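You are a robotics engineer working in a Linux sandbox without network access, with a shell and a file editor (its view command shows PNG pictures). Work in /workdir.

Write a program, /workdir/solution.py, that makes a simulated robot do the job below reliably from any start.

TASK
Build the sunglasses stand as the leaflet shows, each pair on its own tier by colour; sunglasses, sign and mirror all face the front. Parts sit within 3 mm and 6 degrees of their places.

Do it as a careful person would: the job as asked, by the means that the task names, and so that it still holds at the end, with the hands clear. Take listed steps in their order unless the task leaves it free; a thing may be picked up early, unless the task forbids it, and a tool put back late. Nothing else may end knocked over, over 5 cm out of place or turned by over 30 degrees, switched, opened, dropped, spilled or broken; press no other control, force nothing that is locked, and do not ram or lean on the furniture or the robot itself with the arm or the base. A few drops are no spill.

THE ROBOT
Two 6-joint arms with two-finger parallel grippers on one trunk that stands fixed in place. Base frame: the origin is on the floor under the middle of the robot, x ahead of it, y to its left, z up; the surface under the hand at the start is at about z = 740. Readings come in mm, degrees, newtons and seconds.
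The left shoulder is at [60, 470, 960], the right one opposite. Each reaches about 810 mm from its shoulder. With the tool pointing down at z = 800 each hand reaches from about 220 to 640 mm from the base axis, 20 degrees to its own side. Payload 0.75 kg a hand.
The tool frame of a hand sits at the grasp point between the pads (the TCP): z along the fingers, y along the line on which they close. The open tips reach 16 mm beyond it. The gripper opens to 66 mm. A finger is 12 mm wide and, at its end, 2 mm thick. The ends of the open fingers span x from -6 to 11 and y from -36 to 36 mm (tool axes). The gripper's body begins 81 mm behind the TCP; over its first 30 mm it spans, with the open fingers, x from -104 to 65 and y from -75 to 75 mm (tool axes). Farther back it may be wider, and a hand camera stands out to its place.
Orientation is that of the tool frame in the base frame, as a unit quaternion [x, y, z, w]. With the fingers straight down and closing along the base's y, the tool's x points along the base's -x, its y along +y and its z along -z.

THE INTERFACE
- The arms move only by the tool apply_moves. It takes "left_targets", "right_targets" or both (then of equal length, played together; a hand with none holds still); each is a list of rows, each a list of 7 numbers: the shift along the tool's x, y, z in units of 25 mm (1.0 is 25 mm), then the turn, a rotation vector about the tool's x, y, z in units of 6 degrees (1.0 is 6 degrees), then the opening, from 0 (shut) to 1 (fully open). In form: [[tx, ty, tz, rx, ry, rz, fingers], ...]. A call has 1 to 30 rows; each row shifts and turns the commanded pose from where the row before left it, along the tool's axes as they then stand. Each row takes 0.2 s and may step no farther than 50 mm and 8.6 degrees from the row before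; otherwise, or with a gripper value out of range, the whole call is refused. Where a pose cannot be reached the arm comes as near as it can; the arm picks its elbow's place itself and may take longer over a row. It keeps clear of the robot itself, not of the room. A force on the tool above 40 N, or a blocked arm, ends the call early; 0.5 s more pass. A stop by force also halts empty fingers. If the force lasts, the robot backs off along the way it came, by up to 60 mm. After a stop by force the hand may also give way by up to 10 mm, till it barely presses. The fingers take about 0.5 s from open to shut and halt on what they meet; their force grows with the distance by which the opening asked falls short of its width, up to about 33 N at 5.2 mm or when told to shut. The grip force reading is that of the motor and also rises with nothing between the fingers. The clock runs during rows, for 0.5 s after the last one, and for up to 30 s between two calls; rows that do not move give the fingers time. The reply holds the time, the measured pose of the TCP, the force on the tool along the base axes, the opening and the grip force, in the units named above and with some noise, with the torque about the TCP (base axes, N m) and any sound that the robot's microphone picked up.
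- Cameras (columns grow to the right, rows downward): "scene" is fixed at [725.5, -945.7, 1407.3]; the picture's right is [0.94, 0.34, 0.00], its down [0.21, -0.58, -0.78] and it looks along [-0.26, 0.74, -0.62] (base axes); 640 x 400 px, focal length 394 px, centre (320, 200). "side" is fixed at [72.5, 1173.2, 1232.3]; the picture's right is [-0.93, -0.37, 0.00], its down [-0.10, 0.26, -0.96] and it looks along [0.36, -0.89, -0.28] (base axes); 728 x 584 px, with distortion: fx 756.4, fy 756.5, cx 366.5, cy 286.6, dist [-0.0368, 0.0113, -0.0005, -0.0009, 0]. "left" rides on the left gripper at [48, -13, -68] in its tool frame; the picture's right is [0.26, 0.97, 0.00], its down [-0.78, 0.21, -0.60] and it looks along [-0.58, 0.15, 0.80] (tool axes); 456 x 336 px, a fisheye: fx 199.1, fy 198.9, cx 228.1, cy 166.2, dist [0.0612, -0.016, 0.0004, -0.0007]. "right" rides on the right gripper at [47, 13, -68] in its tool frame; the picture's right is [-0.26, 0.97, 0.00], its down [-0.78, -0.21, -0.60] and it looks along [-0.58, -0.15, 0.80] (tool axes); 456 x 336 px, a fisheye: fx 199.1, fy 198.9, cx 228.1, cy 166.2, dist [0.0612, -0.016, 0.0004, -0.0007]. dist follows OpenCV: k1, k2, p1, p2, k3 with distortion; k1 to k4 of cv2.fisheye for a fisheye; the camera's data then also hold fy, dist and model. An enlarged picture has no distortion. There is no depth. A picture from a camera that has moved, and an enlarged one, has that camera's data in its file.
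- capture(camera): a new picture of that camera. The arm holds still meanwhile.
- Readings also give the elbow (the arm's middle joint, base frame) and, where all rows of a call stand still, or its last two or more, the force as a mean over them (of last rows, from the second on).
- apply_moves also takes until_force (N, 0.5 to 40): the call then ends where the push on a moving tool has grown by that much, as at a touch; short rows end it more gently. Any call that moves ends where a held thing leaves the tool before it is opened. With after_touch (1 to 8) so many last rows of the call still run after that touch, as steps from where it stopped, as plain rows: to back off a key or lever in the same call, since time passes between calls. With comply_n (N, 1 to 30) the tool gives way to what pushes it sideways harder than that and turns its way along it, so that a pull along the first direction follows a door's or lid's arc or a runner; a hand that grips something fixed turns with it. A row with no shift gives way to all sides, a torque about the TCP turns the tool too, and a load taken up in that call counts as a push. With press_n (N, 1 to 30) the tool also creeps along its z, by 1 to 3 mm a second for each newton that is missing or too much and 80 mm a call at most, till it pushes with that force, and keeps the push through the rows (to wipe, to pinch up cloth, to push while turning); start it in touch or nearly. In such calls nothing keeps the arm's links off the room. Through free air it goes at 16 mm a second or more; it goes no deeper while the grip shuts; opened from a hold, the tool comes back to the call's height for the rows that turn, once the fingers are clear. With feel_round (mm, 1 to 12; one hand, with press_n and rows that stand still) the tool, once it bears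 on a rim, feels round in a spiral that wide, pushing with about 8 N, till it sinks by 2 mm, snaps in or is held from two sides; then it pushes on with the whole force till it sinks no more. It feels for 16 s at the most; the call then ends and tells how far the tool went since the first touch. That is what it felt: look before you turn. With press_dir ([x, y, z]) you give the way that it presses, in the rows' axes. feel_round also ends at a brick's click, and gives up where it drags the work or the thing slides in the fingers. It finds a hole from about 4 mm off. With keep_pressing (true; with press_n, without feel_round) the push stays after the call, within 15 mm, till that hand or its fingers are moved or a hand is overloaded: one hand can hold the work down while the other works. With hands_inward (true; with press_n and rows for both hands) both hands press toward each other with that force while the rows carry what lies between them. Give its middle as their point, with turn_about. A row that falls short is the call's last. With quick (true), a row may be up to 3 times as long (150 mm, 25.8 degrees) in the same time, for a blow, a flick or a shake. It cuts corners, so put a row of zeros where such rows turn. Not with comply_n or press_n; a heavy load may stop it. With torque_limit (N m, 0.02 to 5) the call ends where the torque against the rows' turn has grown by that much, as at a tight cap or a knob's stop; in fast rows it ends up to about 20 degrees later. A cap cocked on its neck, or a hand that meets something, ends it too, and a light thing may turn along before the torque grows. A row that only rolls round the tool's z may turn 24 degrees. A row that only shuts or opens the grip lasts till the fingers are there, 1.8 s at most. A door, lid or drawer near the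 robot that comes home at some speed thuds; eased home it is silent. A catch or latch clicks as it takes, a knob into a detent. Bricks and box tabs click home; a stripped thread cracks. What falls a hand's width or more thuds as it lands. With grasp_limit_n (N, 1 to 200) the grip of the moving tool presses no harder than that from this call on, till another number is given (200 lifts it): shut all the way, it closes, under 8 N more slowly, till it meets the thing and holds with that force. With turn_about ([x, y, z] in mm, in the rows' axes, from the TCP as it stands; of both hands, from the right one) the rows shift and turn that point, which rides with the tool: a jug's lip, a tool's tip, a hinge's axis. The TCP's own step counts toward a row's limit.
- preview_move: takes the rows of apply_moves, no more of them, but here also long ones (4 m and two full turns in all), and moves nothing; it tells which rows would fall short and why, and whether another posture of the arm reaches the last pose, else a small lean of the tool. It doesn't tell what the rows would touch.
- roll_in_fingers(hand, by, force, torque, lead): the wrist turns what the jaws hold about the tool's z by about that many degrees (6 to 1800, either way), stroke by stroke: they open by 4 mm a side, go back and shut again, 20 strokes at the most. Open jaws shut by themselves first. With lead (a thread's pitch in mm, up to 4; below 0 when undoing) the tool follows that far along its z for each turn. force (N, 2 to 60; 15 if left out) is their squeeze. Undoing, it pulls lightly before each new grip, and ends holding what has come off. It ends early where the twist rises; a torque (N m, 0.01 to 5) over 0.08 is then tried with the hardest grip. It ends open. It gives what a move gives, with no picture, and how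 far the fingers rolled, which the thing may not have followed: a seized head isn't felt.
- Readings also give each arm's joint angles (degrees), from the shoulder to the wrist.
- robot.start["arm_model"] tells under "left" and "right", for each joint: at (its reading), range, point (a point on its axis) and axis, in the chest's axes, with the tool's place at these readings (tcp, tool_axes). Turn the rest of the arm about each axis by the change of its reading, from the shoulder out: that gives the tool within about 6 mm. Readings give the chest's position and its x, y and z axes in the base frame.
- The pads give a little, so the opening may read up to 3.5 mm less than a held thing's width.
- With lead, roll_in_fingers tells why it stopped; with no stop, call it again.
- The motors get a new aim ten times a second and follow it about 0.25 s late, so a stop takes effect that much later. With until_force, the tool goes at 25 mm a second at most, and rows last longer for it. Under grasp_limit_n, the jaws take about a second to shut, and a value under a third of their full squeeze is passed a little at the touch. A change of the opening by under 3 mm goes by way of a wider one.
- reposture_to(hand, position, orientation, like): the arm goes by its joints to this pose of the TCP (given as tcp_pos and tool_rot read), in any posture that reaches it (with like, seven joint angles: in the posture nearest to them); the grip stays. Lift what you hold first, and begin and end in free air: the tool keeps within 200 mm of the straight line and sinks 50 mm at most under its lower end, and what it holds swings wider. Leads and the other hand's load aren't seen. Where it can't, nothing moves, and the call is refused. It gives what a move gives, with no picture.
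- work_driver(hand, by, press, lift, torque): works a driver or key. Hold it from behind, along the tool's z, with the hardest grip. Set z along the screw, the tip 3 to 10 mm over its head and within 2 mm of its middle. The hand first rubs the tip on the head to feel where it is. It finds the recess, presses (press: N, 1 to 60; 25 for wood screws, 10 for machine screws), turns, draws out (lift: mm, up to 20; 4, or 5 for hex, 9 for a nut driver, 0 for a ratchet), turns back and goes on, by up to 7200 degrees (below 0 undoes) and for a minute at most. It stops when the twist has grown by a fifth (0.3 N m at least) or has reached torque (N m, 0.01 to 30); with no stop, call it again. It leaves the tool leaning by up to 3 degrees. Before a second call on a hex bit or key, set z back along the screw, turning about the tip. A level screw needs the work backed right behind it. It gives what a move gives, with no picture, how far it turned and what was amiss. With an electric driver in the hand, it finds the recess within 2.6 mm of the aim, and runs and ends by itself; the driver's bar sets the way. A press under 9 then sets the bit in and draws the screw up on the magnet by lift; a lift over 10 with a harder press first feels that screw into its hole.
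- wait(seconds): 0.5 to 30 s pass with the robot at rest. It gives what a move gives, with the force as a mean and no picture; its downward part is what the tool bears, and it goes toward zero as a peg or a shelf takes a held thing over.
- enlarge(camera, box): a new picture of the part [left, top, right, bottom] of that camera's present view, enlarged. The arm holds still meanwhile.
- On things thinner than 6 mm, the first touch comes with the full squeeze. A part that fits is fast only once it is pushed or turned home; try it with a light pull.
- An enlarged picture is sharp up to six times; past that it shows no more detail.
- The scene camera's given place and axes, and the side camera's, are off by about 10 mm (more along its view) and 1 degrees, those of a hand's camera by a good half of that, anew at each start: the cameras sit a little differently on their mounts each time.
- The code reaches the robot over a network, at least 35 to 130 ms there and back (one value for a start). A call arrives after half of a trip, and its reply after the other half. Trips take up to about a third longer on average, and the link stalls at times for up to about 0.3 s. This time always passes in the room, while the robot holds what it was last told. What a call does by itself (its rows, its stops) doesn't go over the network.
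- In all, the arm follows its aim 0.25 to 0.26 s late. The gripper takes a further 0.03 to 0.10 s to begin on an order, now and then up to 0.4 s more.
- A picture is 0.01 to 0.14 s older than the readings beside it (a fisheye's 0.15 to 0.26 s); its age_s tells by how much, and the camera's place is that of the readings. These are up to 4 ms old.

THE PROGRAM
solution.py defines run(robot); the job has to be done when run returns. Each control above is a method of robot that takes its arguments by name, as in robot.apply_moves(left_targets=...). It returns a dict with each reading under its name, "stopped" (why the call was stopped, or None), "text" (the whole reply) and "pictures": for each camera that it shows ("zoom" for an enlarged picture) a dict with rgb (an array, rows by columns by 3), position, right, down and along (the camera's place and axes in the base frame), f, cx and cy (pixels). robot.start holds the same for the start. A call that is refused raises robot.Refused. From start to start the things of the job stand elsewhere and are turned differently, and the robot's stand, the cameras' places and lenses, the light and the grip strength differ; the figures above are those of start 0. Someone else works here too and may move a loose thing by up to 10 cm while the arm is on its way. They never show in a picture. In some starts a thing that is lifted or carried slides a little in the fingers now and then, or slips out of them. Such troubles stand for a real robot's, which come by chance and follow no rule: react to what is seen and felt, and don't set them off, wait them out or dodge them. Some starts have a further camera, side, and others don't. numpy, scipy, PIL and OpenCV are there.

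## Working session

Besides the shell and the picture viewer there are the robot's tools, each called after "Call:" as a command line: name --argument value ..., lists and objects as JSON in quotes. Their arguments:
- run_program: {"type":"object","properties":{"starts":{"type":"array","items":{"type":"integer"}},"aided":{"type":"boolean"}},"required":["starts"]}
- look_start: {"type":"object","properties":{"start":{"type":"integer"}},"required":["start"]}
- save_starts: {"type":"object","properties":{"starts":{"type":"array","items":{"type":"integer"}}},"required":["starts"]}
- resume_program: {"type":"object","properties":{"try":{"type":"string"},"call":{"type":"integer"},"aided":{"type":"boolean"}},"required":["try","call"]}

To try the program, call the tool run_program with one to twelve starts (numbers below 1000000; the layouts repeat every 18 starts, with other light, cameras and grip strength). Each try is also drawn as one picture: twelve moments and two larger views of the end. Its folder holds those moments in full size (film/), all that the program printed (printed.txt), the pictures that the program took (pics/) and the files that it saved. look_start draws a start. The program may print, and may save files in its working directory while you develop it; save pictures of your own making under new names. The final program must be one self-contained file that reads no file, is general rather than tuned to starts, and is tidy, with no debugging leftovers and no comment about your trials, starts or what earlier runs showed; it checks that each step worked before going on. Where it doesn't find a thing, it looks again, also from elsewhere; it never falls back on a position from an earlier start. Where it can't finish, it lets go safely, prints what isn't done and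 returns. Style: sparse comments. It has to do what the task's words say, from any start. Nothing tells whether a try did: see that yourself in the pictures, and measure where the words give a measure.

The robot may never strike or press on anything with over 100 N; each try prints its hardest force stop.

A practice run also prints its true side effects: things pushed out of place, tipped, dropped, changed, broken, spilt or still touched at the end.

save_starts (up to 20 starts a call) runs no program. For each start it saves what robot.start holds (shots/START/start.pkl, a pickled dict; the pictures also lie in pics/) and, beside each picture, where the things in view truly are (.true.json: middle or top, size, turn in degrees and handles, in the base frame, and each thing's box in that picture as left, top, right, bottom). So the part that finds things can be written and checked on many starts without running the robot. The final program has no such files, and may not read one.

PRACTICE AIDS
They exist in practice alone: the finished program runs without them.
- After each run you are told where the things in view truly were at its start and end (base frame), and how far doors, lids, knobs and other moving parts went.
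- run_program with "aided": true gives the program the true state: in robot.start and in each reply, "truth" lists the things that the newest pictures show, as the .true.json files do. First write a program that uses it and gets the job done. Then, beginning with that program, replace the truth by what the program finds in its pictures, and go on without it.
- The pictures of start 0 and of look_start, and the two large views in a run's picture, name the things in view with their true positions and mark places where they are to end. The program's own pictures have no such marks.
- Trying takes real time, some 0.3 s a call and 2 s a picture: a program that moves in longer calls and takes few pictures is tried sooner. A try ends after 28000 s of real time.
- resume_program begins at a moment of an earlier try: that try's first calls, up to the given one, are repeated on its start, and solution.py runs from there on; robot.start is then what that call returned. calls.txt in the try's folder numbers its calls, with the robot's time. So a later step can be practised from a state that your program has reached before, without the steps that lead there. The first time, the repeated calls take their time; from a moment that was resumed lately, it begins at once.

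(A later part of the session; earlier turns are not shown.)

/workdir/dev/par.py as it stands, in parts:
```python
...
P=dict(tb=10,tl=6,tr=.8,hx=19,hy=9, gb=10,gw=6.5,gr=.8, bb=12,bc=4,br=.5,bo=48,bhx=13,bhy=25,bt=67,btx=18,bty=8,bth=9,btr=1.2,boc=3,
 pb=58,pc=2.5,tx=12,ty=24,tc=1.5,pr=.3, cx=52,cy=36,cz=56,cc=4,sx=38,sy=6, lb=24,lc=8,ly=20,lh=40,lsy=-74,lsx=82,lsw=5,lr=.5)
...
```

View /workdir/v/z.png

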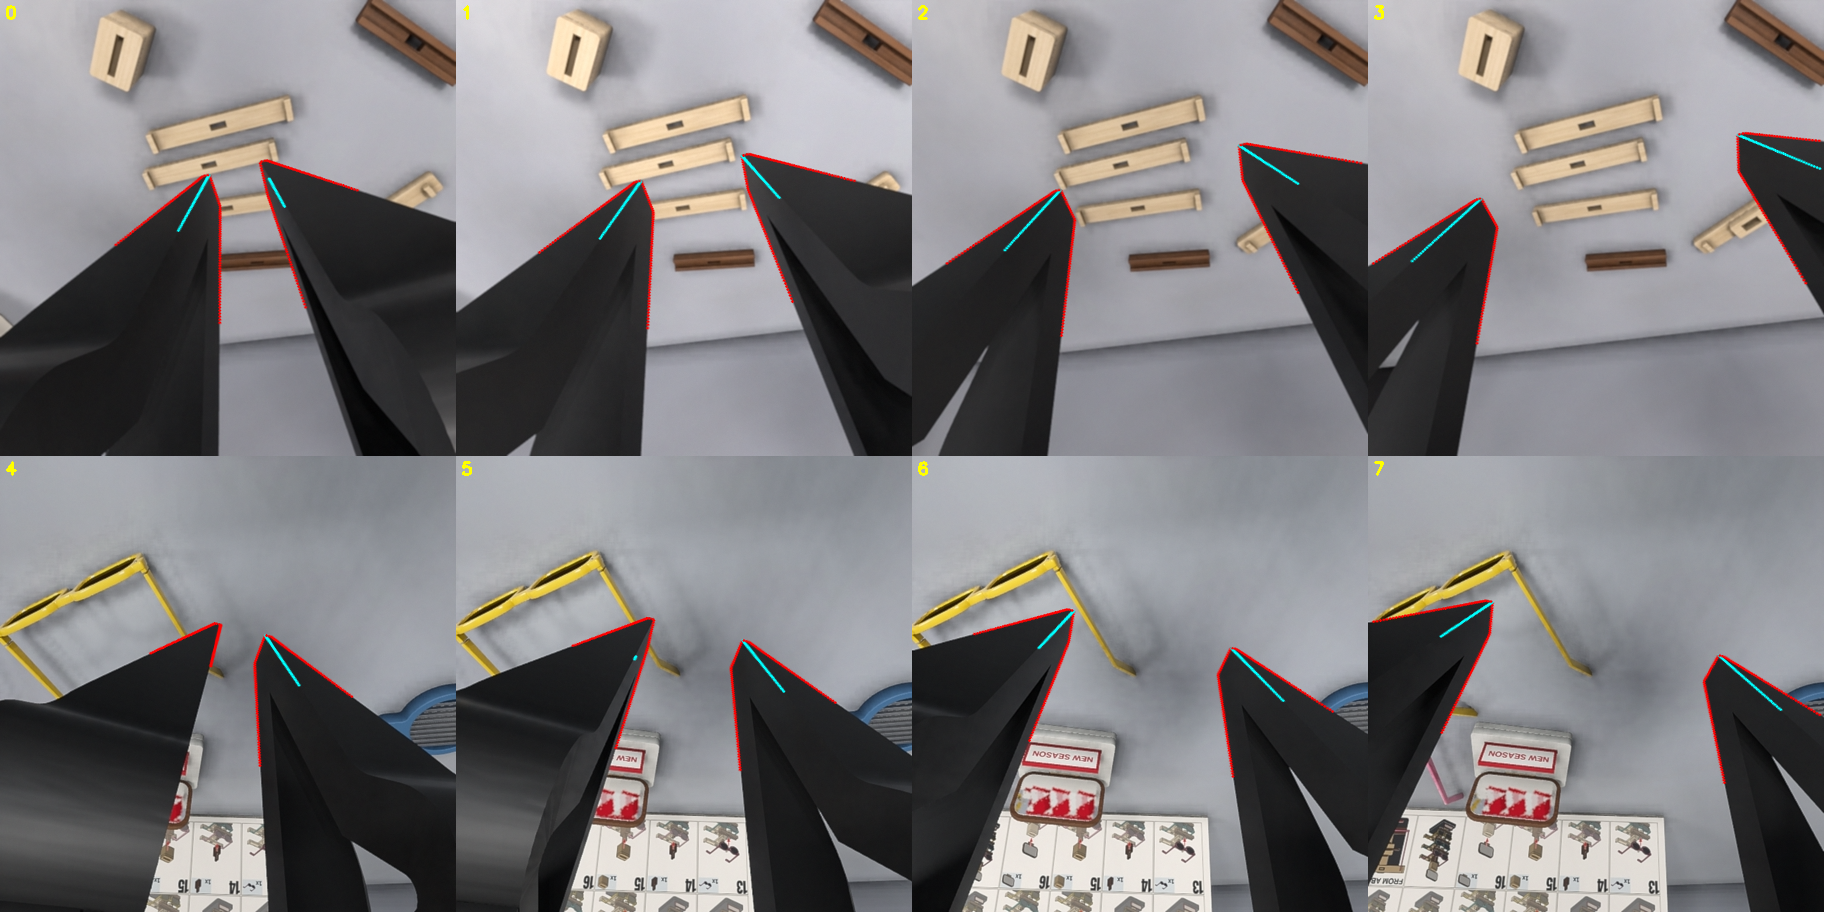

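```bash
cd /workdir; ls; ls dev runs v; wc -l dev/*.py
```

```text
dev
pics
runs
shots
solution.py
start0
v
dev:
P.pkl
__pycache__
ba.py
geo.py
mont.py
par.py
t1.pkl
t1.py
t2.py
t3.pkl
t3.py
t4.py
t5.py
t6.py
vis.py

runs:
002_start0
003_start0
004_start0
006_start0
006_start18
006_start36
007_start1

v:
m0.png
m1.png
m2.png
sc0.png
sc1.png
sc2.png
z.png
   36 dev/ba.py
   75 dev/geo.py
   13 dev/mont.py
   26 dev/par.py
   17 dev/t1.py
   10 dev/t2.py
   20 dev/t3.py
   31 dev/t4.py
   12 dev/t5.py
   42 dev/t6.py
  288 dev/vis.py
  570 total
```

```bash
cd /workdir; cat dev/geo.py dev/vis.py
```

```text
import numpy as np, cv2
from scipy.spatial.transform import Rotation as Rot
def unit(v): v=np.asarray(v,float); return v/np.linalg.norm(v)
def rot(v): return cv2.Rodrigues(np.radians(np.asarray(v,float)))[0]
def rotvec(R): return np.degrees(Rot.from_matrix(R[:3,:3]).as_rotvec())
def pose(p=(0,0,0),R=None):
    T=np.eye(4); T[:3,3]=p
    if R is not None: T[:3,:3]=R
    return T
def inv(T): return pose(-T[:3,:3].T@T[:3,3],T[:3,:3].T)
def app(T,p): return np.asarray(p,float)@T[:3,:3].T+T[:3,3]
def flat(x,y,z,yaw): return pose((x,y,z),rot((0,0,yaw)))
DOWN=np.diag([-1.,1,-1])
def tool(p,yaw=0,tilt=0): return pose(p,rot((0,0,yaw))@rot((0,-tilt,0))@DOWN)
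def campose(c): return pose(c['position'],Rot.from_matrix(np.array([c['right'],c['down'],c['along']]).T).as_matrix())
class Arm:
    def __init__(s,robot,name):
        s.robot,s.name=robot,name
        m=robot.start['arm_model'][name]; k=[0,1,3,4,5,6]
        s.at=np.array(m['at'])[k]; s.range=np.array(m['range'])[k]
        s.pts=np.array(m['point'])[k]+robot.start['chest position']
        s.ax=np.array([unit(a) for a in np.array(m['axis'])[k]])
        s.T0=pose(np.array(m['tcp'])+robot.start['chest position'],Rot.from_matrix(np.array(m['tool_axes']).T).as_matrix())
        s.take(robot.start); s.cmd=s.T.copy(); s.grip=1
        s.cam=inv(s.T)@campose(robot.start['pictures'][name]); s.lens=robot.start['pictures'][name]
    def take(s,r):
        n=s.name; s.r=r
        s.T=pose(r[n+'_tcp_pos'],Rot.from_quat(r[n+'_tool_rot']).as_matrix()); s.q=np.array(r[n+'_joint angles'])[[0,1,3,4,5,6]]
        s.force=np.array(r[n+'_force']); s.width=r[n+'_grip_width']
    def chain(s,q):
        M=np.eye(4); P=[];A=[]
        for p,a,d in zip(s.pts,s.ax,q-s.at):
            P.append(app(M,p)); A.append(M[:3,:3]@a); R=rot(a*d); M=M@pose(p-R@p,R)
        return M@s.T0,np.array(P),np.array(A)
    def fk(s,q): return s.chain(q)[0]
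    def ik(s,T,q=None):
        q=np.array(s.q if q is None else q,float)
        for i in range(60):
            F,P,A=s.chain(q)
            e=np.r_[T[:3,3]-F[:3,3],200*np.radians(rotvec(T[:3,:3]@F[:3,:3].T))]
            if np.linalg.norm(e)<.05: return q
            J=np.r_[np.cross(A,F[:3,3]-P).T,200*A.T]
            d=np.degrees(J.T@np.linalg.solve(J@J.T+25*np.eye(6),e)); d*=min(1,15/abs(d).max())
            q=np.clip(q+d,s.range[:,0]+3,s.range[:,1]-3); q[2]=max(q[2],25)
        return None
    def rows(s,poses,step=40,turn=7.5):
        out=[];c=s.cmd
        for T in poses:
            D=inv(c)@T; rv=rotvec(D); n=int(max(1,np.ceil(max(np.linalg.norm(D[:3,3])/step,np.linalg.norm(rv)/turn))))
            prev=np.eye(4)
            for i in range(1,n+1):
                cur=pose(D[:3,3]*i/n,rot(rv*i/n)); d=inv(prev)@cur; prev=cur
                out.append([*(d[:3,3]/25),*(rotvec(d)/6),s.grip])
            c=T
        return [[float(x) for x in r] for r in out]
    def go(s,*poses,step=40,turn=7.5,**k):
        rows=s.rows(poses,step,turn)
        for i in range(0,len(rows),30):
            r=s.robot.apply_moves(**{s.name+'_targets':rows[i:i+30]},**k); s.take(r)
            if 'short' in r['text']: print('SHORT',[l for l in r['text'].split('\n') if 'short' in l])
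            if r['stopped']: print('STOP',r['stopped']); s.cmd=s.T.copy(); return r
        s.cmd=poses[-1].copy(); return r
    def goq(s,q):
        n=int(max(1,np.ceil(abs(q-s.q).max()/10)))
        return s.go(*[s.fk(s.q+(q-s.q)*i/n) for i in range(1,n+1)])
    def jaws(s,g,n=3,**k):
        s.grip=g; r=s.robot.apply_moves(**{s.name+'_targets':[[0,0,0,0,0,0,g]]*n},**k); s.take(r); return r
    def zoom(s,pts,margin=.05):
        c=app(inv(s.T@s.cam),pts); xy=c[:,:2]/c[:,2:]; lo,hi=xy.min(0)-margin,xy.max(0)+margin
        m=(lo+hi)/2;h=(hi-lo).max()/2
        L=s.lens; K=np.array([[L['f'],0,L['cx']],[0,L['fy'],L['cy']],[0,0,1]])
        uv=cv2.fisheye.distortPoints(np.array([[m+h*np.array(d) for d in((-1,-1),(1,-1),(1,1),(-1,1))]]),K,np.array(L['dist']))[0]
        box=[max(0,max(uv[0,0],uv[3,0])),max(0,max(uv[0,1],uv[1,1])),min(456,min(uv[1,0],uv[2,0])),min(336,min(uv[2,1],uv[3,1]))]
        box=np.clip(np.rint(box),0,[400,280,456,336]); box[2:]=np.maximum(box[2:],box[:2]+40)
        r=s.robot.enlarge(camera=s.name,box=[int(b) for b in box]); return r
from geo import *
X, Y, Z = np.eye(3)
OAK, WALNUT, BLACK, YELLOW, TEAL, PINK, RED, WHITE, ANY = range(9)
RNG = np.random.default_rng(0)


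class Shape:
    """Edge samples (point, direction, two face normals, rounding, tint, weight) and solid boxes."""

    def __init__(self):
        self.edges, self.boxes = [], []

    def line(self, a, b, n1, n2, r, tint, weight=1.0, gap=2.0):
        a, b = np.array(a, float), np.array(b, float)
        length = np.linalg.norm(b - a)
        n = max(1, round(length / gap)) if not FIX else FIX.pop(0)
        COUNTS.append(n)
        for t in (np.arange(n) + 0.5) / n:
            self.edges.append([*(a + t * (b - a)), *((b - a) / length), *n1, *n2, r, tint, weight])
        return self

    def block(self, x, y, z0, z1, sx, sy, corner, top, tint, foot=None):
        self.boxes.append([x, y, (z0 + z1) / 2, sx / 2, sy / 2, (z1 - z0) / 2, corner, top, tint])
        c, m, foot = np.array([x, y, 0.0]), max(corner, top) + 0.5, top if foot is None else foot
        for n, t, h, w in ((X, Y, sx, sy), (-X, Y, sx, sy), (Y, X, sy, sx), (-Y, X, sy, sx)):
            for z, up, r in ((z1 - top, Z, top), (z0 + foot, -Z, foot)):
                o = c + n * (h / 2 - r) + Z * z
                self.line(o - t * (w / 2 - m), o + t * (w / 2 - m), n, up, r, tint)
        for i, j in ((1, 1), (1, -1), (-1, 1), (-1, -1)):
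            o = c + [i * (sx / 2 - corner), j * (sy / 2 - corner), 0]
            self.line(o + Z * (z0 + foot + 0.5), o + Z * (z1 - top - 0.5), i * X, j * Y, corner, tint)
        return self

    def hole(self, x, y, z, sx, sy, tint):
        for n, t, h, w in ((X, Y, sx, sy), (-X, Y, sx, sy), (Y, X, sy, sx), (-Y, X, sy, sx)):
            o = np.array([x, y, z]) + n * h / 2
            self.line(o - t * (w / 2 - 0.5), o + t * (w / 2 - 0.5), Z, -n, 0, tint, -1.0, 1.2)
        return self

    def done(self, prune=True):
        E, self.boxes = np.array(self.edges), np.array(self.boxes)
        if prune:
            corner = E[:, :3] + (E[:, 6:9] + E[:, 9:12]) * E[:, 12:13]
            a, b = (self.holds(corner + s * 0.6 * (E[:, 6:9] - E[:, 9:12])) for s in (1, -1))
            out = self.holds(corner + 0.6 * (E[:, 6:9] + E[:, 9:12]))
            foot = out & b & ~a & (E[:, 11] < 0)
            E[foot, :3], E[foot, 9:12], E[foot, 12], E[foot, 14] = corner[foot], Z, 0, 0.3
            self.keep = foot | ~(a | b | out) | (E[:, 14] < 0)
            E = E[self.keep]
        self.edges, self.solids = E, [(self.boxes, np.eye(4))]
        return self

    def holds(self, p):
        return (abs(p[:, None] - self.boxes[:, :3]) < self.boxes[:, 3:6]).all(2).any(1)


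FIX, COUNTS = [], []


def join(members):
    whole = Shape()
    whole.solids = [(boxes, T @ S) for shape, T in members for boxes, S in shape.solids]
    whole.edges = np.vstack([np.c_[app(T, s.edges[:, :3]), (s.edges[:, 3:12].reshape(-1, 3) @ T[:3, :3].T).reshape(-1, 9),
                                   s.edges[:, 12:]] for s, T in members])
    return whole


def hidden(points, eye, boxes, grow=0.0):
    """Which points are cut off from the eye by the boxes, all in the boxes' frame."""
    half = boxes[:, 3:6] + grow if grow else boxes[:, 3:6] - 0.25 - 0.3 * np.maximum(boxes[:, [6, 6, 7]], 0)
    d = eye - points
    k = (1 / np.where(abs(d) < 1e-9, 1e-9, d))[:, None]
    mid, span = (boxes[:, :3] - points[:, None]) * k, abs(half * k)
    near, far = (mid - span).max(2), (mid + span).min(2)
    return ((near < far) & (far > 0.004) & (near < 1)).any(1)


def ramp(x, a, b):
    return np.clip((x - a) / (b - a), 0, 1)


class Picture:
    def __init__(self, shot, white=None):
        self.shot, self.rgb = shot, shot["rgb"]
        self.size = np.array(self.rgb.shape[1::-1])
        self.f = np.array([shot["f"], shot.get("fy", shot["f"])])
        self.c = np.array([shot["cx"], shot["cy"]]) + OFF
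        self.dist = shot["dist"] if shot.get("model") == "fisheye" else None
        smooth = cv2.GaussianBlur(self.rgb.astype(np.float32), (0, 0), 0.7)
        log = np.log(smooth + 12)
        light, a, b = log.mean(2), log[..., 0] - log[..., 1], log[..., 1] - log[..., 2]
        grey = (np.hypot(a, b) < 0.2) & (light > 4.4) & (light < 5.5)
        if white is None:
            white = [np.median(v[grey]) for v in (light, a, b)]
        self.white = white
        light, a, b = light - white[0], a - white[1], b - white[2]
        R, G, B = np.moveaxis(smooth * np.exp([-white[1], 0, white[2]]).astype(np.float32), 2, 0)
        self.colour = np.dstack([(R + G + B) / 3, 2.0 * (R - G), 1.6 * (G - B)])
        warm = ramp(a + b, 0.13, 0.26) * ramp(b, 0.0, 0.08) * ramp(b - a, 0.65, 0.4)
        red = (a / (abs(b) + 0.02))
        plain = ramp(np.hypot(a, b), 0.22, 0.12)
        self.tints = np.dstack([
            warm * ramp(red, 1.05, 0.8),
            warm * ramp(red, 0.7, 0.95),
            plain * ramp(light, -0.15, -0.6),
            ramp(b - a, 0.35, 0.6) * ramp(b, 0.4, 0.6),
            ramp(a, -0.2, -0.45),
            ramp(a, 0.2, 0.35) * ramp(b, -0.05, -0.15) * ramp(a, 1.2, 0.9),
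            ramp(a, 0.6, 0.9) * ramp(b, 0.25, 0.1),
            plain * ramp(light, -0.3, 0.1),
            np.ones_like(a)]).astype(np.float32)

    def project(self, p):
        if self.dist is None:
            return p[..., :2] / np.maximum(p[..., 2:], 1.0) * self.f + self.c
        r = np.maximum(np.hypot(p[..., 0], p[..., 1]), 1e-9)
        t = np.arctan2(r, p[..., 2])
        t = t * np.polyval([*self.dist[::-1], 1], t * t)
        return p[..., :2] * (t / r)[..., None] * self.f + self.c

    def inside(self, uv, margin=3):
        ok = ((uv > margin) & (uv < self.size - 1 - margin)).all(-1)
        return ok if self.dist is None else ok & (np.linalg.norm((uv - self.c) / self.f, axis=-1) < 1.12)

    def at(self, layer, uv):
        uv = uv.astype(np.float32)
        return cv2.remap(layer, uv[..., 0], uv[..., 1], cv2.INTER_LINEAR, borderMode=cv2.BORDER_REPLICATE)


OFF = -0.5


def outline(shape, eye):
    """The points at which a shape's edges show from the eye: point, direction, outward side, is-contour, row."""
    E = shape.edges
    ray = eye - E[:, :3]
    ray /= np.linalg.norm(ray, axis=1)[:, None]
    n1, n2 = E[:, 6:9], E[:, 9:12]
    f1, f2 = (ray * n1).sum(1), (ray * n2).sum(1)
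    contour = (f1 > 0) != (f2 > 0)
    side = np.cross(E[:, 3:6], ray)
    side /= np.linalg.norm(side, axis=1)[:, None] + 1e-9
    side *= np.sign((side * (n1 + n2)).sum(1))[:, None]
    p = E[:, :3] + E[:, 12:13] * np.where(contour[:, None], side, (n1 + n2) * 0.707)
    crease = (np.minimum(f1, f2) > 0.08) & (E[:, 12] < 2.2)
    return p, side, contour, (contour & (abs(E[:, 14]) > 0.5)) | crease


class Trace:
    """Edge evidence across the visible edges of one shape in one picture."""

    def __init__(self, pic, shape, T, screens, reach, most=500):
        eye = inv(T)[:3, 3]
        p, side, contour, ok = outline(shape, eye)
        cam = app(T, p)
        uv = pic.project(cam)
        rows = np.flatnonzero(ok & pic.inside(uv) & (cam[:, 2] > 15))
        rows = rows[::max(1, len(rows) // (2 * most))]
        for boxes, S, grow in [(b, T @ S, 0) for b, S in shape.solids] + list(screens):
            S = inv(S)
            rows = rows[~hidden(app(S, cam[rows]), S[:3, 3], boxes, grow)]
        along = pic.project(app(T, p[rows] + shape.edges[rows, 3:6])) - uv[rows]
        length = np.linalg.norm(along, axis=1)
        clear = length > 0.25 * pic.f[0] / np.linalg.norm(cam[rows], axis=1)
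        rows, along = rows[clear], (along / (length[:, None] + 1e-9))[clear]
        if len(rows) > most:
            pick = np.linspace(0, len(rows) - 1, most).astype(int)
            rows, along = rows[pick], along[pick]
        self.n, self.pic, self.reach, self.rows = len(rows), pic, reach, rows
        self.p, self.uv, self.contour = p[rows], uv[rows], contour[rows]
        if not self.n:
            return
        E = shape.edges[rows]
        normal = along[:, ::-1] * [1, -1]
        out = pic.project(app(T, self.p + side[rows])) - self.uv
        self.normal = normal * np.where((out * normal).sum(1) < 0, -1, 1)[:, None]
        steps = np.arange(-reach - 3, reach + 4)
        grid = self.uv[:, None] + steps[:, None] * self.normal[:, None]
        a, b, c = (pic.at(pic.colour, grid + k * along[:, None]) for k in (-1.5, 0, 1.5))
        mean = (a + b + c) / 3
        across = np.linalg.norm(mean[:, 4:-2] - mean[:, 2:-4], axis=2)
        self.raw = across
        across = np.maximum(across - 0.8 * np.linalg.norm(a - c, axis=2)[:, 3:-3], 0) / (mean[:, 3:-3, 0] + 25)
        tint = np.zeros(grid.shape[:2], np.float32)
        for k in np.unique(E[:, 13]).astype(int):
            tint[E[:, 13] == k] = pic.at(np.ascontiguousarray(pic.tints[..., k]), grid[E[:, 13] == k])
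        inner, outer = np.maximum(tint[:, :-6], tint[:, 1:-5]), tint[:, 6:]
        rim = (self.contour & (E[:, 14] > 0.5))[:, None]
        fits = np.where(rim, inner * (1 - 0.45 * outer * (E[:, 13:14] != ANY)), np.maximum(inner, outer))
        self.weight = abs(E[:, 14]) * np.where(self.contour | (E[:, 14] < 0), 1, 0.5)
        self.strength = across / (across + 0.08) * (0.12 + 0.88 * fits) * pic.inside(grid[:, 3:-3], 1)
        peak = (self.raw[:, 1:-1] >= self.raw[:, :-2]) & (self.raw[:, 1:-1] > self.raw[:, 2:])
        curve = np.minimum(self.raw[:, :-2] - 2 * self.raw[:, 1:-1] + self.raw[:, 2:], -1e-6)
        spot = steps[4:-4] + 0.5 * (self.raw[:, :-2] - self.raw[:, 2:]) / curve
        value = self.strength[:, 1:-1] * peak
        best = np.argsort(-value, axis=1)[:, :5]
        self.spot, self.value = np.take_along_axis(spot * peak, best, 1), np.take_along_axis(value, best, 1)

    def shift(self, T):
        return ((self.pic.project(app(T, self.p)) - self.uv) * self.normal).sum(1)

    def match(self, shift, sigma):
        """Residual to the likeliest edge for each sample, and its weight."""
        gap = self.spot - shift[..., None]
        w = self.value ** 2 * np.exp(-0.5 * (gap / sigma) ** 2)
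        total = w.sum(-1)
        return (w * gap).sum(-1) / (total + 1e-9), self.weight * total / (total + 0.08)

    def score(self, shift, sigma=1.0):
        near = self.value * np.exp(-0.5 * ((self.spot - shift[..., None]) / sigma) ** 2)
        return near.max(-1) @ self.weight


def nudge(x):
    return pose(x[:3], rot(x[3:]))


def twist(T):
    return np.r_[T[:3, 3], rotvec(T)]


def fit(pic, shape, T, spread, screens=(), reach=None, tries=1500):
    """Fit a shape's pose in the camera frame, starting at T. The columns of spread are the
    standard deviations of its freedoms (mm and degrees, in the shape's frame)."""
    prior, x, k = T, np.zeros(spread.shape[1]), spread.shape[1]
    at = lambda v: prior @ nudge(spread @ v)
    first = Trace(pic, shape, T, screens, 2, 60)
    if first.n < 8:
        return None
    slope = lambda tr, v: np.array([tr.shift(at(v + d)) - tr.shift(at(v)) for d in 0.01 * np.eye(k)]).T * 100
    if reach is None:
        reach = int(np.clip(2.5 * np.percentile(np.linalg.norm(slope(first, x), axis=1), 75), 5, 70))

    def settle(tr, v, sigmas):
        J, s0 = slope(tr, v), tr.shift(at(v))
        d = np.zeros(k)
        for sigma in sigmas:
            r, w = tr.match(s0 + J @ d, sigma)
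            H = (J.T * w) @ J * 0.2 / sigma ** 2 + np.eye(k)
            d = d + np.linalg.solve(H, (J.T * w) @ r * 0.2 / sigma ** 2 - (v + d))
        return v + d, H, tr.score(s0 + J @ d)

    starts = [x]
    if reach > 6:
        tr = Trace(pic, shape, T, screens, reach, 220)
        J, blur = slope(tr, x), max(1.5, reach / 12)
        grid = np.arange(-reach, reach + 1)
        table = (tr.value[:, None] * np.exp(-0.5 * ((tr.spot[:, None] - grid[:, None]) / blur) ** 2)).max(2)
        table = np.pad(table * tr.weight[:, None], ((0, 0), (1, 1))).astype(np.float32)
        cloud = RNG.normal(size=(tries, k)) * RNG.uniform(0.3, 1.3, (tries, 1))
        for jitter in (0.3, 0.12, 0):
            index = np.clip(np.rint(cloud @ J.T).astype(int) + reach + 1, 0, 2 * reach + 2)
            value = table[np.arange(tr.n), index].sum(1) - 0.004 * tr.n * (cloud ** 2).sum(1)
            cloud = cloud[np.argsort(-value)]
            if jitter:
                cloud = np.repeat(cloud[:tries // 15], 15, 0)
                cloud = cloud + jitter * RNG.normal(size=cloud.shape) * (np.arange(len(cloud)) % 15 > 0)[:, None]
        for v in cloud[:300]:
            if len(starts) < 5 and all(np.sqrt(np.mean((J @ (v - s)) ** 2)) > 1.5 * blur for s in starts[1:]):
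                starts.append(v)
    best = None
    for v in starts:
        tr = Trace(pic, shape, at(v), screens, 10, 220)
        if tr.n >= 8:
            v, _, value = settle(tr, v, (4, 3, 2, 2, 1.5, 1, 1))
            value = value / tr.weight.sum() * min(1, tr.n / 30) - 0.004 * v @ v
            if best is None or value > best[0]:
                best = value, v
    if best is None:
        return None
    x = best[1]
    for sigmas in ((2, 1.5, 1, 1), (1, 0.8, 0.8, 0.8)):
        tr = Trace(pic, shape, at(x), screens, 6)
        if tr.n < 8:
            return None
        x, H, value = settle(tr, x, sigmas)
    return Fit(at(x), spread @ np.linalg.inv(H) @ spread.T, value / tr.weight.sum(), tr, np.sqrt(x @ x))


class Fit:
    def __init__(self, T, cov, score, trace, strain):
        self.T, self.cov, self.score, self.trace, self.strain = T, cov, score, trace, strain


def adjoint(T):
    """Carries small motions (mm, degrees) from the frame T to the frame it is given in."""
    R = T[:3, :3]
    return np.block([[R, np.cross(T[:3, 3], R.T).T * np.pi / 180], [np.zeros((3, 3)), R]])
```

```bash
cd /workdir; cat dev/par.py dev/ba.py dev/mont.py dev/t4.py dev/t6.py; cat solution.py; python -c "
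import pickle; print(pickle.load(open('dev/P.pkl','rb')))"
```

```text
from vis import *
P=dict(tb=10,tl=6,tr=.8,hx=19,hy=9, gb=10,gw=6.5,gr=.8, bb=12,bc=4,br=.5,bo=48,bhx=13,bhy=25,bt=67,btx=18,bty=8,bth=9,btr=1.2,boc=3,
 pb=58,pc=2.5,tx=12,ty=24,tc=1.5,pr=.3, cx=52,cy=36,cz=56,cc=4,sx=38,sy=6, lb=24,lc=8,ly=20,lh=40,lsy=-74,lsx=82,lsw=5,lr=.5)
def maker(name):
  def mk(p,prune=True):
    g=type('g',(),p)
    if name=='temple bar':
        s=Shape().block(0,0,0,g.tb,166,24,g.tr,g.tr,OAK).hole(0,0,g.tb,g.hx,g.hy,OAK)
        for i in(-1,1): s.block(i*(83-g.tl/2),0,g.tb,17,g.tl,24,g.tr,g.tr,OAK)
    if name=='grooved bar':
        s=Shape().block(0,0,0,g.gb,120,24,g.gr,g.gr,WALNUT).hole(0,0,g.gb,g.hx,g.hy,WALNUT)
        for i in(-1,1): s.block(0,i*(12-g.gw/2),g.gb,15,120,g.gw,g.gr,g.gr,WALNUT)
    if name=='tier beam':
        s=Shape().block(0,0,0,g.bb,28,158,g.bc,g.br,OAK).block(0,g.boy,g.bb,24,g.bw,g.bo,g.boc,g.br,OAK).hole(0,g.boy,24,g.bhx,g.bhy,OAK)
        for i in(-1,1): s.block(0,i*g.bt+g.bt0,g.bb,g.bb+g.bth,g.btx,g.bty,g.btr,g.btr,OAK)
    if name=='stand post': s=Shape().block(0,0,0,g.pb,24,48,g.pc,g.pr,WALNUT).block(0,0,g.pb,92,g.tx,g.ty,g.tc,g.tc2,WALNUT)
    if name=='cap': s=Shape().block(0,0,0,g.cz,g.cx,g.cy,g.cc,g.br,OAK).hole(0,0,g.cz,g.sx,g.sy,OAK)
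    if name=='stand plinth': s=Shape().block(0,0,0,g.lb,120,172,g.lc,g.lr,BLACK).hole(0,g.lsy,g.lb,g.lsx,g.lsw,ANY).block(0,g.ly,g.lb,g.lh,g.lx,g.lyy,g.pc,g.pr,WALNUT).block(0,g.ly,g.lh,74,g.tx,g.ty,g.tc,g.tc2,WALNUT)
    return s.done(prune)
  return mk
P.update(boy=0,bw=27,bt0=0,tc2=1.5,lx=24,lyy=48)
NAMES=['temple bar','grooved bar','tier beam','stand post','cap','stand plinth']
def shapes(p): return {n:maker(n)(p) for n in NAMES}
def draw(im,pic,shape,T,screens=(),col=(255,0,0),k=1):
    tr=Trace(pic,shape,T,screens,3,3000)
    for (u,v),c in zip(tr.uv,tr.contour): cv2.circle(im,(int(round(((u+.5)*k-.5)*8)),int(round(((v+.5)*k-.5)*8))),6,col if c else (0,255,255),-1,cv2.LINE_AA,3)
from par import *;from mont import *;import pickle,vis
def build(mk,p,ref=None):
    if ref is None:
        vis.COUNTS.clear(); s=mk(p,True); s.counts=list(vis.COUNTS); return s
    vis.FIX[:]=ref.counts; s=mk(p,False); vis.FIX.clear()
    if hasattr(ref,'keep'):
        E=s.edges[ref.keep]; foot=ref.edges[:,14]==0.3
        E[foot,:3]+=(E[foot,6:9]+E[foot,9:12])*E[foot,12:13]; E[foot,9:12]=Z;E[foot,12]=0; s.edges=E
    return s
def adjust(mk,p,names,views,sigmas=(6,5,4,3,3,2,2,1.5,1.5,1,1,1),prior=1.5,scr=None,priors=None):
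    p=dict(p); p0=dict(p); k=len(names)
    for sg in sigmas:
        s=build(mk,p); alt=[build(mk,{**p,n:p[n]+.02},s) for n in names]
        N=k+6*len(views); H=np.zeros((N,N)); g=np.zeros(N); sc=[]
        for i,v in enumerate(views):
            pic,T=v[:2]; tr=Trace(pic,s,T,v[2] if len(v)>2 else (),int(3*sg+3),900); eye=inv(T)[:3,3]
            J=np.zeros((tr.n,N))
            for j,a in enumerate(alt): J[:,j]=((pic.project(app(T,outline(a,eye)[0][tr.rows]))-tr.uv)*tr.normal).sum(1)/.02
            J[abs(J)>60]=0
            for j in range(6): J[:,k+6*i+j]=tr.shift(T@nudge(.01*np.eye(6)[j]))*100
            r,w=tr.match(np.zeros(tr.n),sg); H+=(J.T*w)@J/sg**2; g+=(J.T*w)@r/sg**2; sc.append(tr.score(np.zeros(tr.n))/tr.weight.sum())
            if priors:
                Tp,W=priors[i]; sl=slice(k+6*i,k+6*i+6); H[sl,sl]+=W; g[sl]+=W@twist(inv(T)@Tp)
        H+=np.eye(N)*.3; H[:k,:k]+=np.eye(k)/prior**2; g[:k]+=np.array([p0[n]-p[n] for n in names])/prior**2
        d=np.linalg.solve(H,g)*1.2
        for j,n in enumerate(names): p[n]+=d[j]
        for i,v in enumerate(views): v[1]=v[1]@nudge(d[k+6*i:k+6*i+6])
    sd=np.sqrt(np.diag(np.linalg.inv(H)))
    print(' '.join(f'{n}={p[n]:.2f}({sd[j]:.2f})' for j,n in enumerate(names)),np.round(sc,2))
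    return p
def show(s,views,fn,cols=4,k=1):
    ims=[]
    for v in views:
        im=cv2.resize(v[0].rgb,None,fx=k,fy=k,interpolation=cv2.INTER_CUBIC); draw(im,v[0],s,v[1],v[2] if len(v)>2 else (),k=k); ims.append(im)
    if fn: mont(ims,cols,fn)
    return ims
import cv2,numpy as np
def mont(ims,cols,fn,labels=None):
    h=max(i.shape[0] for i in ims);w=max(i.shape[1] for i in ims)
    ims=[cv2.copyMakeBorder(np.ascontiguousarray(i),0,h-i.shape[0],0,w-i.shape[1],0) for i in ims]
    for k,i in enumerate(ims): cv2.putText(i,str(labels[k] if labels else k),(5,18),0,.55,(255,255,0),2)
    while len(ims)%cols: ims.append(np.zeros_like(ims[0]))
    cv2.imwrite(fn,np.vstack([np.hstack(ims[i:i+cols]) for i in range(0,len(ims),cols)])[...,::-1])
import glob,json
def loadpics(run,kind='*'):
    out=[]
    for f in sorted(glob.glob(f'/workdir/runs/{run}/pics/*_{kind}.png')):
        c=json.load(open(f[:-3]+'json')); c['rgb']=cv2.imread(f)[...,::-1].copy(); c['file']=f; out.append(c)
    return out
from ba import *
np.set_printoptions(precision=2,suppress=True,linewidth=170)
res=pickle.load(open('t3.pkl','rb'))
def torque(a,q):
    F,Pn,A=a.chain(q); g=np.array([0,0,-9.81])
    ms=[(.8,(Pn[1]+Pn[2])/2+.2*(Pn[2]-Pn[1]),1),(.32,Pn[2]*.65+Pn[4]*.35,2),(.41,Pn[2]*.2+Pn[4]*.8,3),(.12,Pn[4]*.8+F[:3,3]*.2,4),(.65,app(F,[-8,0,-115]),5)]
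    return np.array([sum(m*np.cross(c-Pn[j],g)@A[j] for m,c,k in ms if k>=j)/1000 for j in range(6)])
for (st,nm),v in res.items():
    start=pickle.load(open(f'/workdir/runs/006_start{st}/log.pkl','rb'))['start']
    a=Arm(type('r',(),dict(start=start)),nm)
    v=[r for r in v if r['score']>.3]
    print(st,nm,'fk err',np.array([twist(inv(a.fk(r['q']))@r['T']) for r in v]).std(0))
    for model in ('off','off+k','off+k+b','all'):
        A=[];b=[];Ws=[]
        for r in v:
            F,Pn,Ax=a.chain(r['q']); C=r['C']; Rc=C[:3,:3]
            J=np.r_[Rc.T@np.cross(Ax,C[:3,3]-Pn).T*np.pi/180,Rc.T@Ax.T]; tq=torque(a,r['q'])
            cols=[np.eye(6)*np.array([4,4,4,.6,.6,.6]),J*1.5]
            if model!='off': cols.append((J*tq)[:,1:]*[.3,.5,2,2,2])
            if model in('off+k+b','all'): cols.append((J*np.tanh(tq/[1,.1,.1,.03,.03,.01]))[:,1:]*.5)
            if model=='all':
                cols.append(J*np.sign(a.ik(r['cmd'],r['q'])-r['q'] if a.ik(r['cmd'],r['q']) is not None else 0)*.5); cols.append(adjoint(inv(C)@pose(a.pts[0]))*[3,3,3,.5,.5,.5])
            A.append(np.hstack(cols)); b.append(twist(inv(C)@r['Ct'])); Ws.append(np.linalg.inv(np.linalg.cholesky(r['cov']+np.diag([.5,.5,.5,.1,.1,.1])**2)))
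        w=np.ones(len(v))
        for it in range(4):
            AA=np.vstack([k*W@x for k,W,x in zip(w,Ws,A)]);bb=np.concatenate([k*W@x for k,W,x in zip(w,Ws,b)])
            x=np.linalg.solve(AA.T@AA+np.eye(AA.shape[1]),AA.T@bb); e=np.array([y-M@x for M,y in zip(A,b)])
            chi=np.array([np.linalg.norm(W@y) for W,y in zip(Ws,e)]); w=1/np.sqrt(1+(chi/4)**2)
        print('  ',model,'chi',np.median(chi).round(2),'res',np.median(abs(e),0)*1.48)
        if model=='off+k+b': print('      mount',x[:6]*[4,4,4,.6,.6,.6],'off',x[6:12]*1.5,'k',x[12:17]*[.3,.5,2,2,2],'b',x[17:22]*.5)
        if model=='all': print('      dir',x[22:28]*.5,'base',x[28:]*[3,3,3,.5,.5,.5])
from ba import *
np.set_printoptions(precision=2,suppress=True,linewidth=170)
def fingers(g,w):
    s=Shape()
    for k in(-1,1):
        def ring(z,xa,xb,y,t): return np.array([[xa,k*(w/2+y),z],[xb,k*(w/2+y),z],[xb,k*(w/2+y+t),z],[xa,k*(w/2+y+t),z]])
        a=ring(16,g['xa'],g['xb'],g['y0'],g['t0']); b=ring(-14,g['xc'],g['xd'],g['y1'],g['t1']); c=(a.mean(0)+b.mean(0))/2
        N=[]
        for i in range(4):
            n=unit(np.cross(a[(i+1)%4]-a[i],b[i]-a[i])); N.append(n*np.sign(n@(a[i]-c)))
        for i in range(4):
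            s.line(a[i],b[i],N[i-1],N[i],0,BLACK,gap=.7); s.line(a[i],a[(i+1)%4],N[i],Z,0,BLACK,gap=.7)
    s.done(False); s.solids=[]; return s
G=dict(xa=-3,xb=3,y0=0,t0=1.5,xc=-9,xd=12,y1=.5,t1=10)
mounts={(0,'right'):[-3.14,-2.2,3.8,.32,.14,.65],(0,'left'):[-1.7,-.86,-8.53,-.1,-.34,.19],(18,'right'):[-2.02,2.05,-12.46,.04,.26,.84],(18,'left'):[2.93,6.95,1.67,-.08,.03,.3],(36,'right'):[2.18,4.35,8.4,-.42,.03,.45],(36,'left'):[1.36,-2.13,-13.9,.68,-.34,.16]}
V=[];ims=[]
for st in (0,18,36):
  D=pickle.load(open(f'/workdir/runs/006_start{st}/log.pkl','rb'))
  for nm in('right','left'):
    v=[l for l in D['log'] if l['name']=='fingers' and l['arm']==nm]; white=Picture(v[-1]['pic']).white
    M=inv(v[0]['T'])@campose(v[0]['pic'])@nudge(np.array(mounts[st,nm]))
    V.append([[(Picture(l['pic'],white),l['width']) for l in v[2::2]],inv(M),inv(M)])
    print(st,nm,[l['width'] for l in v[::2]],(inv(v[0]['T'])@campose(v[0]['pic']))[:3].ravel())
names=list(G);k=len(names);G0=dict(G)
for sg in (14,14,10,10,8,8,6,6,4,4,3,3,2,2,1.5,1,1,1):
    N=k+6*len(V);H=np.eye(N)*1e-3;g=np.zeros(N);sc=[]
    for i,(pics,T,Tp) in enumerate(V):
        for pic,w in pics:
            vis.COUNTS.clear(); s=fingers(G,w); cnt=list(vis.COUNTS); tr=Trace(pic,s,T,(),int(3*sg+3),900); J=np.zeros((tr.n,N))
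            for j,n in enumerate(names):
                vis.FIX[:]=cnt; a=fingers({**G,n:G[n]+.01},w); J[:,j]=((pic.project(app(T,a.edges[tr.rows,:3]))-tr.uv)*tr.normal).sum(1)*100
            for j in range(6): J[:,k+6*i+j]=tr.shift(T@nudge(.01*np.eye(6)[j]))*100
            r,ww=tr.match(np.zeros(tr.n),sg); ww=ww*tr.contour*.2; H+=(J.T*ww)@J/sg**2; g+=(J.T*ww)@r/sg**2; sc.append(np.sqrt((ww*r*r).sum()/ww.sum()))
        W=np.diag(1/np.array([1.5,1.5,1.5,.4,.4,.6])**2); sl=slice(k+6*i,k+6*i+6); H[sl,sl]+=W; g[sl]+=W@twist(inv(T)@Tp)
    d=np.linalg.solve(H+np.eye(N)*.1,g)
    for j,n in enumerate(names): G[n]+=d[j]
    for i,v in enumerate(V): v[1]=v[1]@nudge(d[k+6*i:k+6*i+6])
print({n:round(float(x),2) for n,x in G.items()},np.array(sc))
for pics,T,Tp in V: print(twist(inv(Tp)@T))
for pics,T,Tp in V[:2]:
    for pic,w in pics: ims+=show(fingers(G,w),[[pic,T]],None)
mont(ims,4,'/workdir/v/z.png')
import sys,pickle,time; sys.path.insert(0,'/workdir/dev')
from geo import *
def run(robot):
    R,L=Arm(robot,'right'),Arm(robot,'left'); log=[]
    L.goq(L.ik(tool((300,420,960),-20)))
    for T in (tool((350,0,960),0,30),tool((400,-20,880),90,20),tool((400,-400,880),0,0)):
        q0=R.ik(T,[30,10,80,0,70,0]); R.goq(q0); R.go(T)
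        amp=np.array([.8,1.6,1.2,1.5,1.5,1.5])
        for k in range(40):
            ph=(k/20+np.arange(6)*.0)%1; tri=np.where(ph<.25,4*ph,np.where(ph<.75,2-4*ph,4*ph-4))
            if k>=20: tri=np.random.default_rng(k).uniform(-1,1,6)
            qc=q0+amp*tri; C=R.fk(qc); R.go(C); log.append((qc,R.ik(R.T,R.q),R.q,R.force))
        for k in range(3):
            R.take(robot.wait(seconds=2)); log.append((qc,R.ik(R.T,R.q),R.q,R.force))
    pickle.dump(log,open('log.pkl','wb'))
    R.goq(R.ik(tool((330,-50,930),45)))
    U=tool((300,260,960),-85,60); q=L.ik(U,[30,0,100,60,50,-50]); print(q); L.goq(q)
    for g in (1,0):
        for yaw in (0,45,90,-90):
            R.grip=g; R.goq(R.ik(tool((330,-50,930),yaw)))
            L.zoom(R.T[:3,3]+np.array([[0,0,-20],[0,0,200],[110,0,80],[-110,0,80]]),.1)
{'tb': 10, 'tl': 7, 'tr': 0.8, 'hx': 18.6, 'hy': 7.6, 'gb': 10, 'gw': 6.4, 'gr': 0.8, 'bb': 11.5, 'bc': 4, 'br': 0.5, 'bo': 48, 'bhx': 12.6, 'bhy': 22.6, 'bt': 67, 'btx': 18, 'bty': 7, 'bth': 9, 'btr': 0.8, 'boc': 3, 'pb': 54, 'pc': 2, 'tx': 12, 'ty': 22, 'tc': 0.3, 'pr': 0.2, 'cx': 52, 'cy': 36, 'cz': 56, 'cc': 4, 'sx': 38, 'sy': 6, 'lb': 22, 'lc': 8, 'ly': 26, 'lh': 36, 'lsy': -74, 'lsx': 82, 'lsw': 5, 'lr': 0.3, 'boy': 0, 'bw': 24, 'bt0': 0, 'tc2': 0.8, 'lx': 24, 'lyy': 48}
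```

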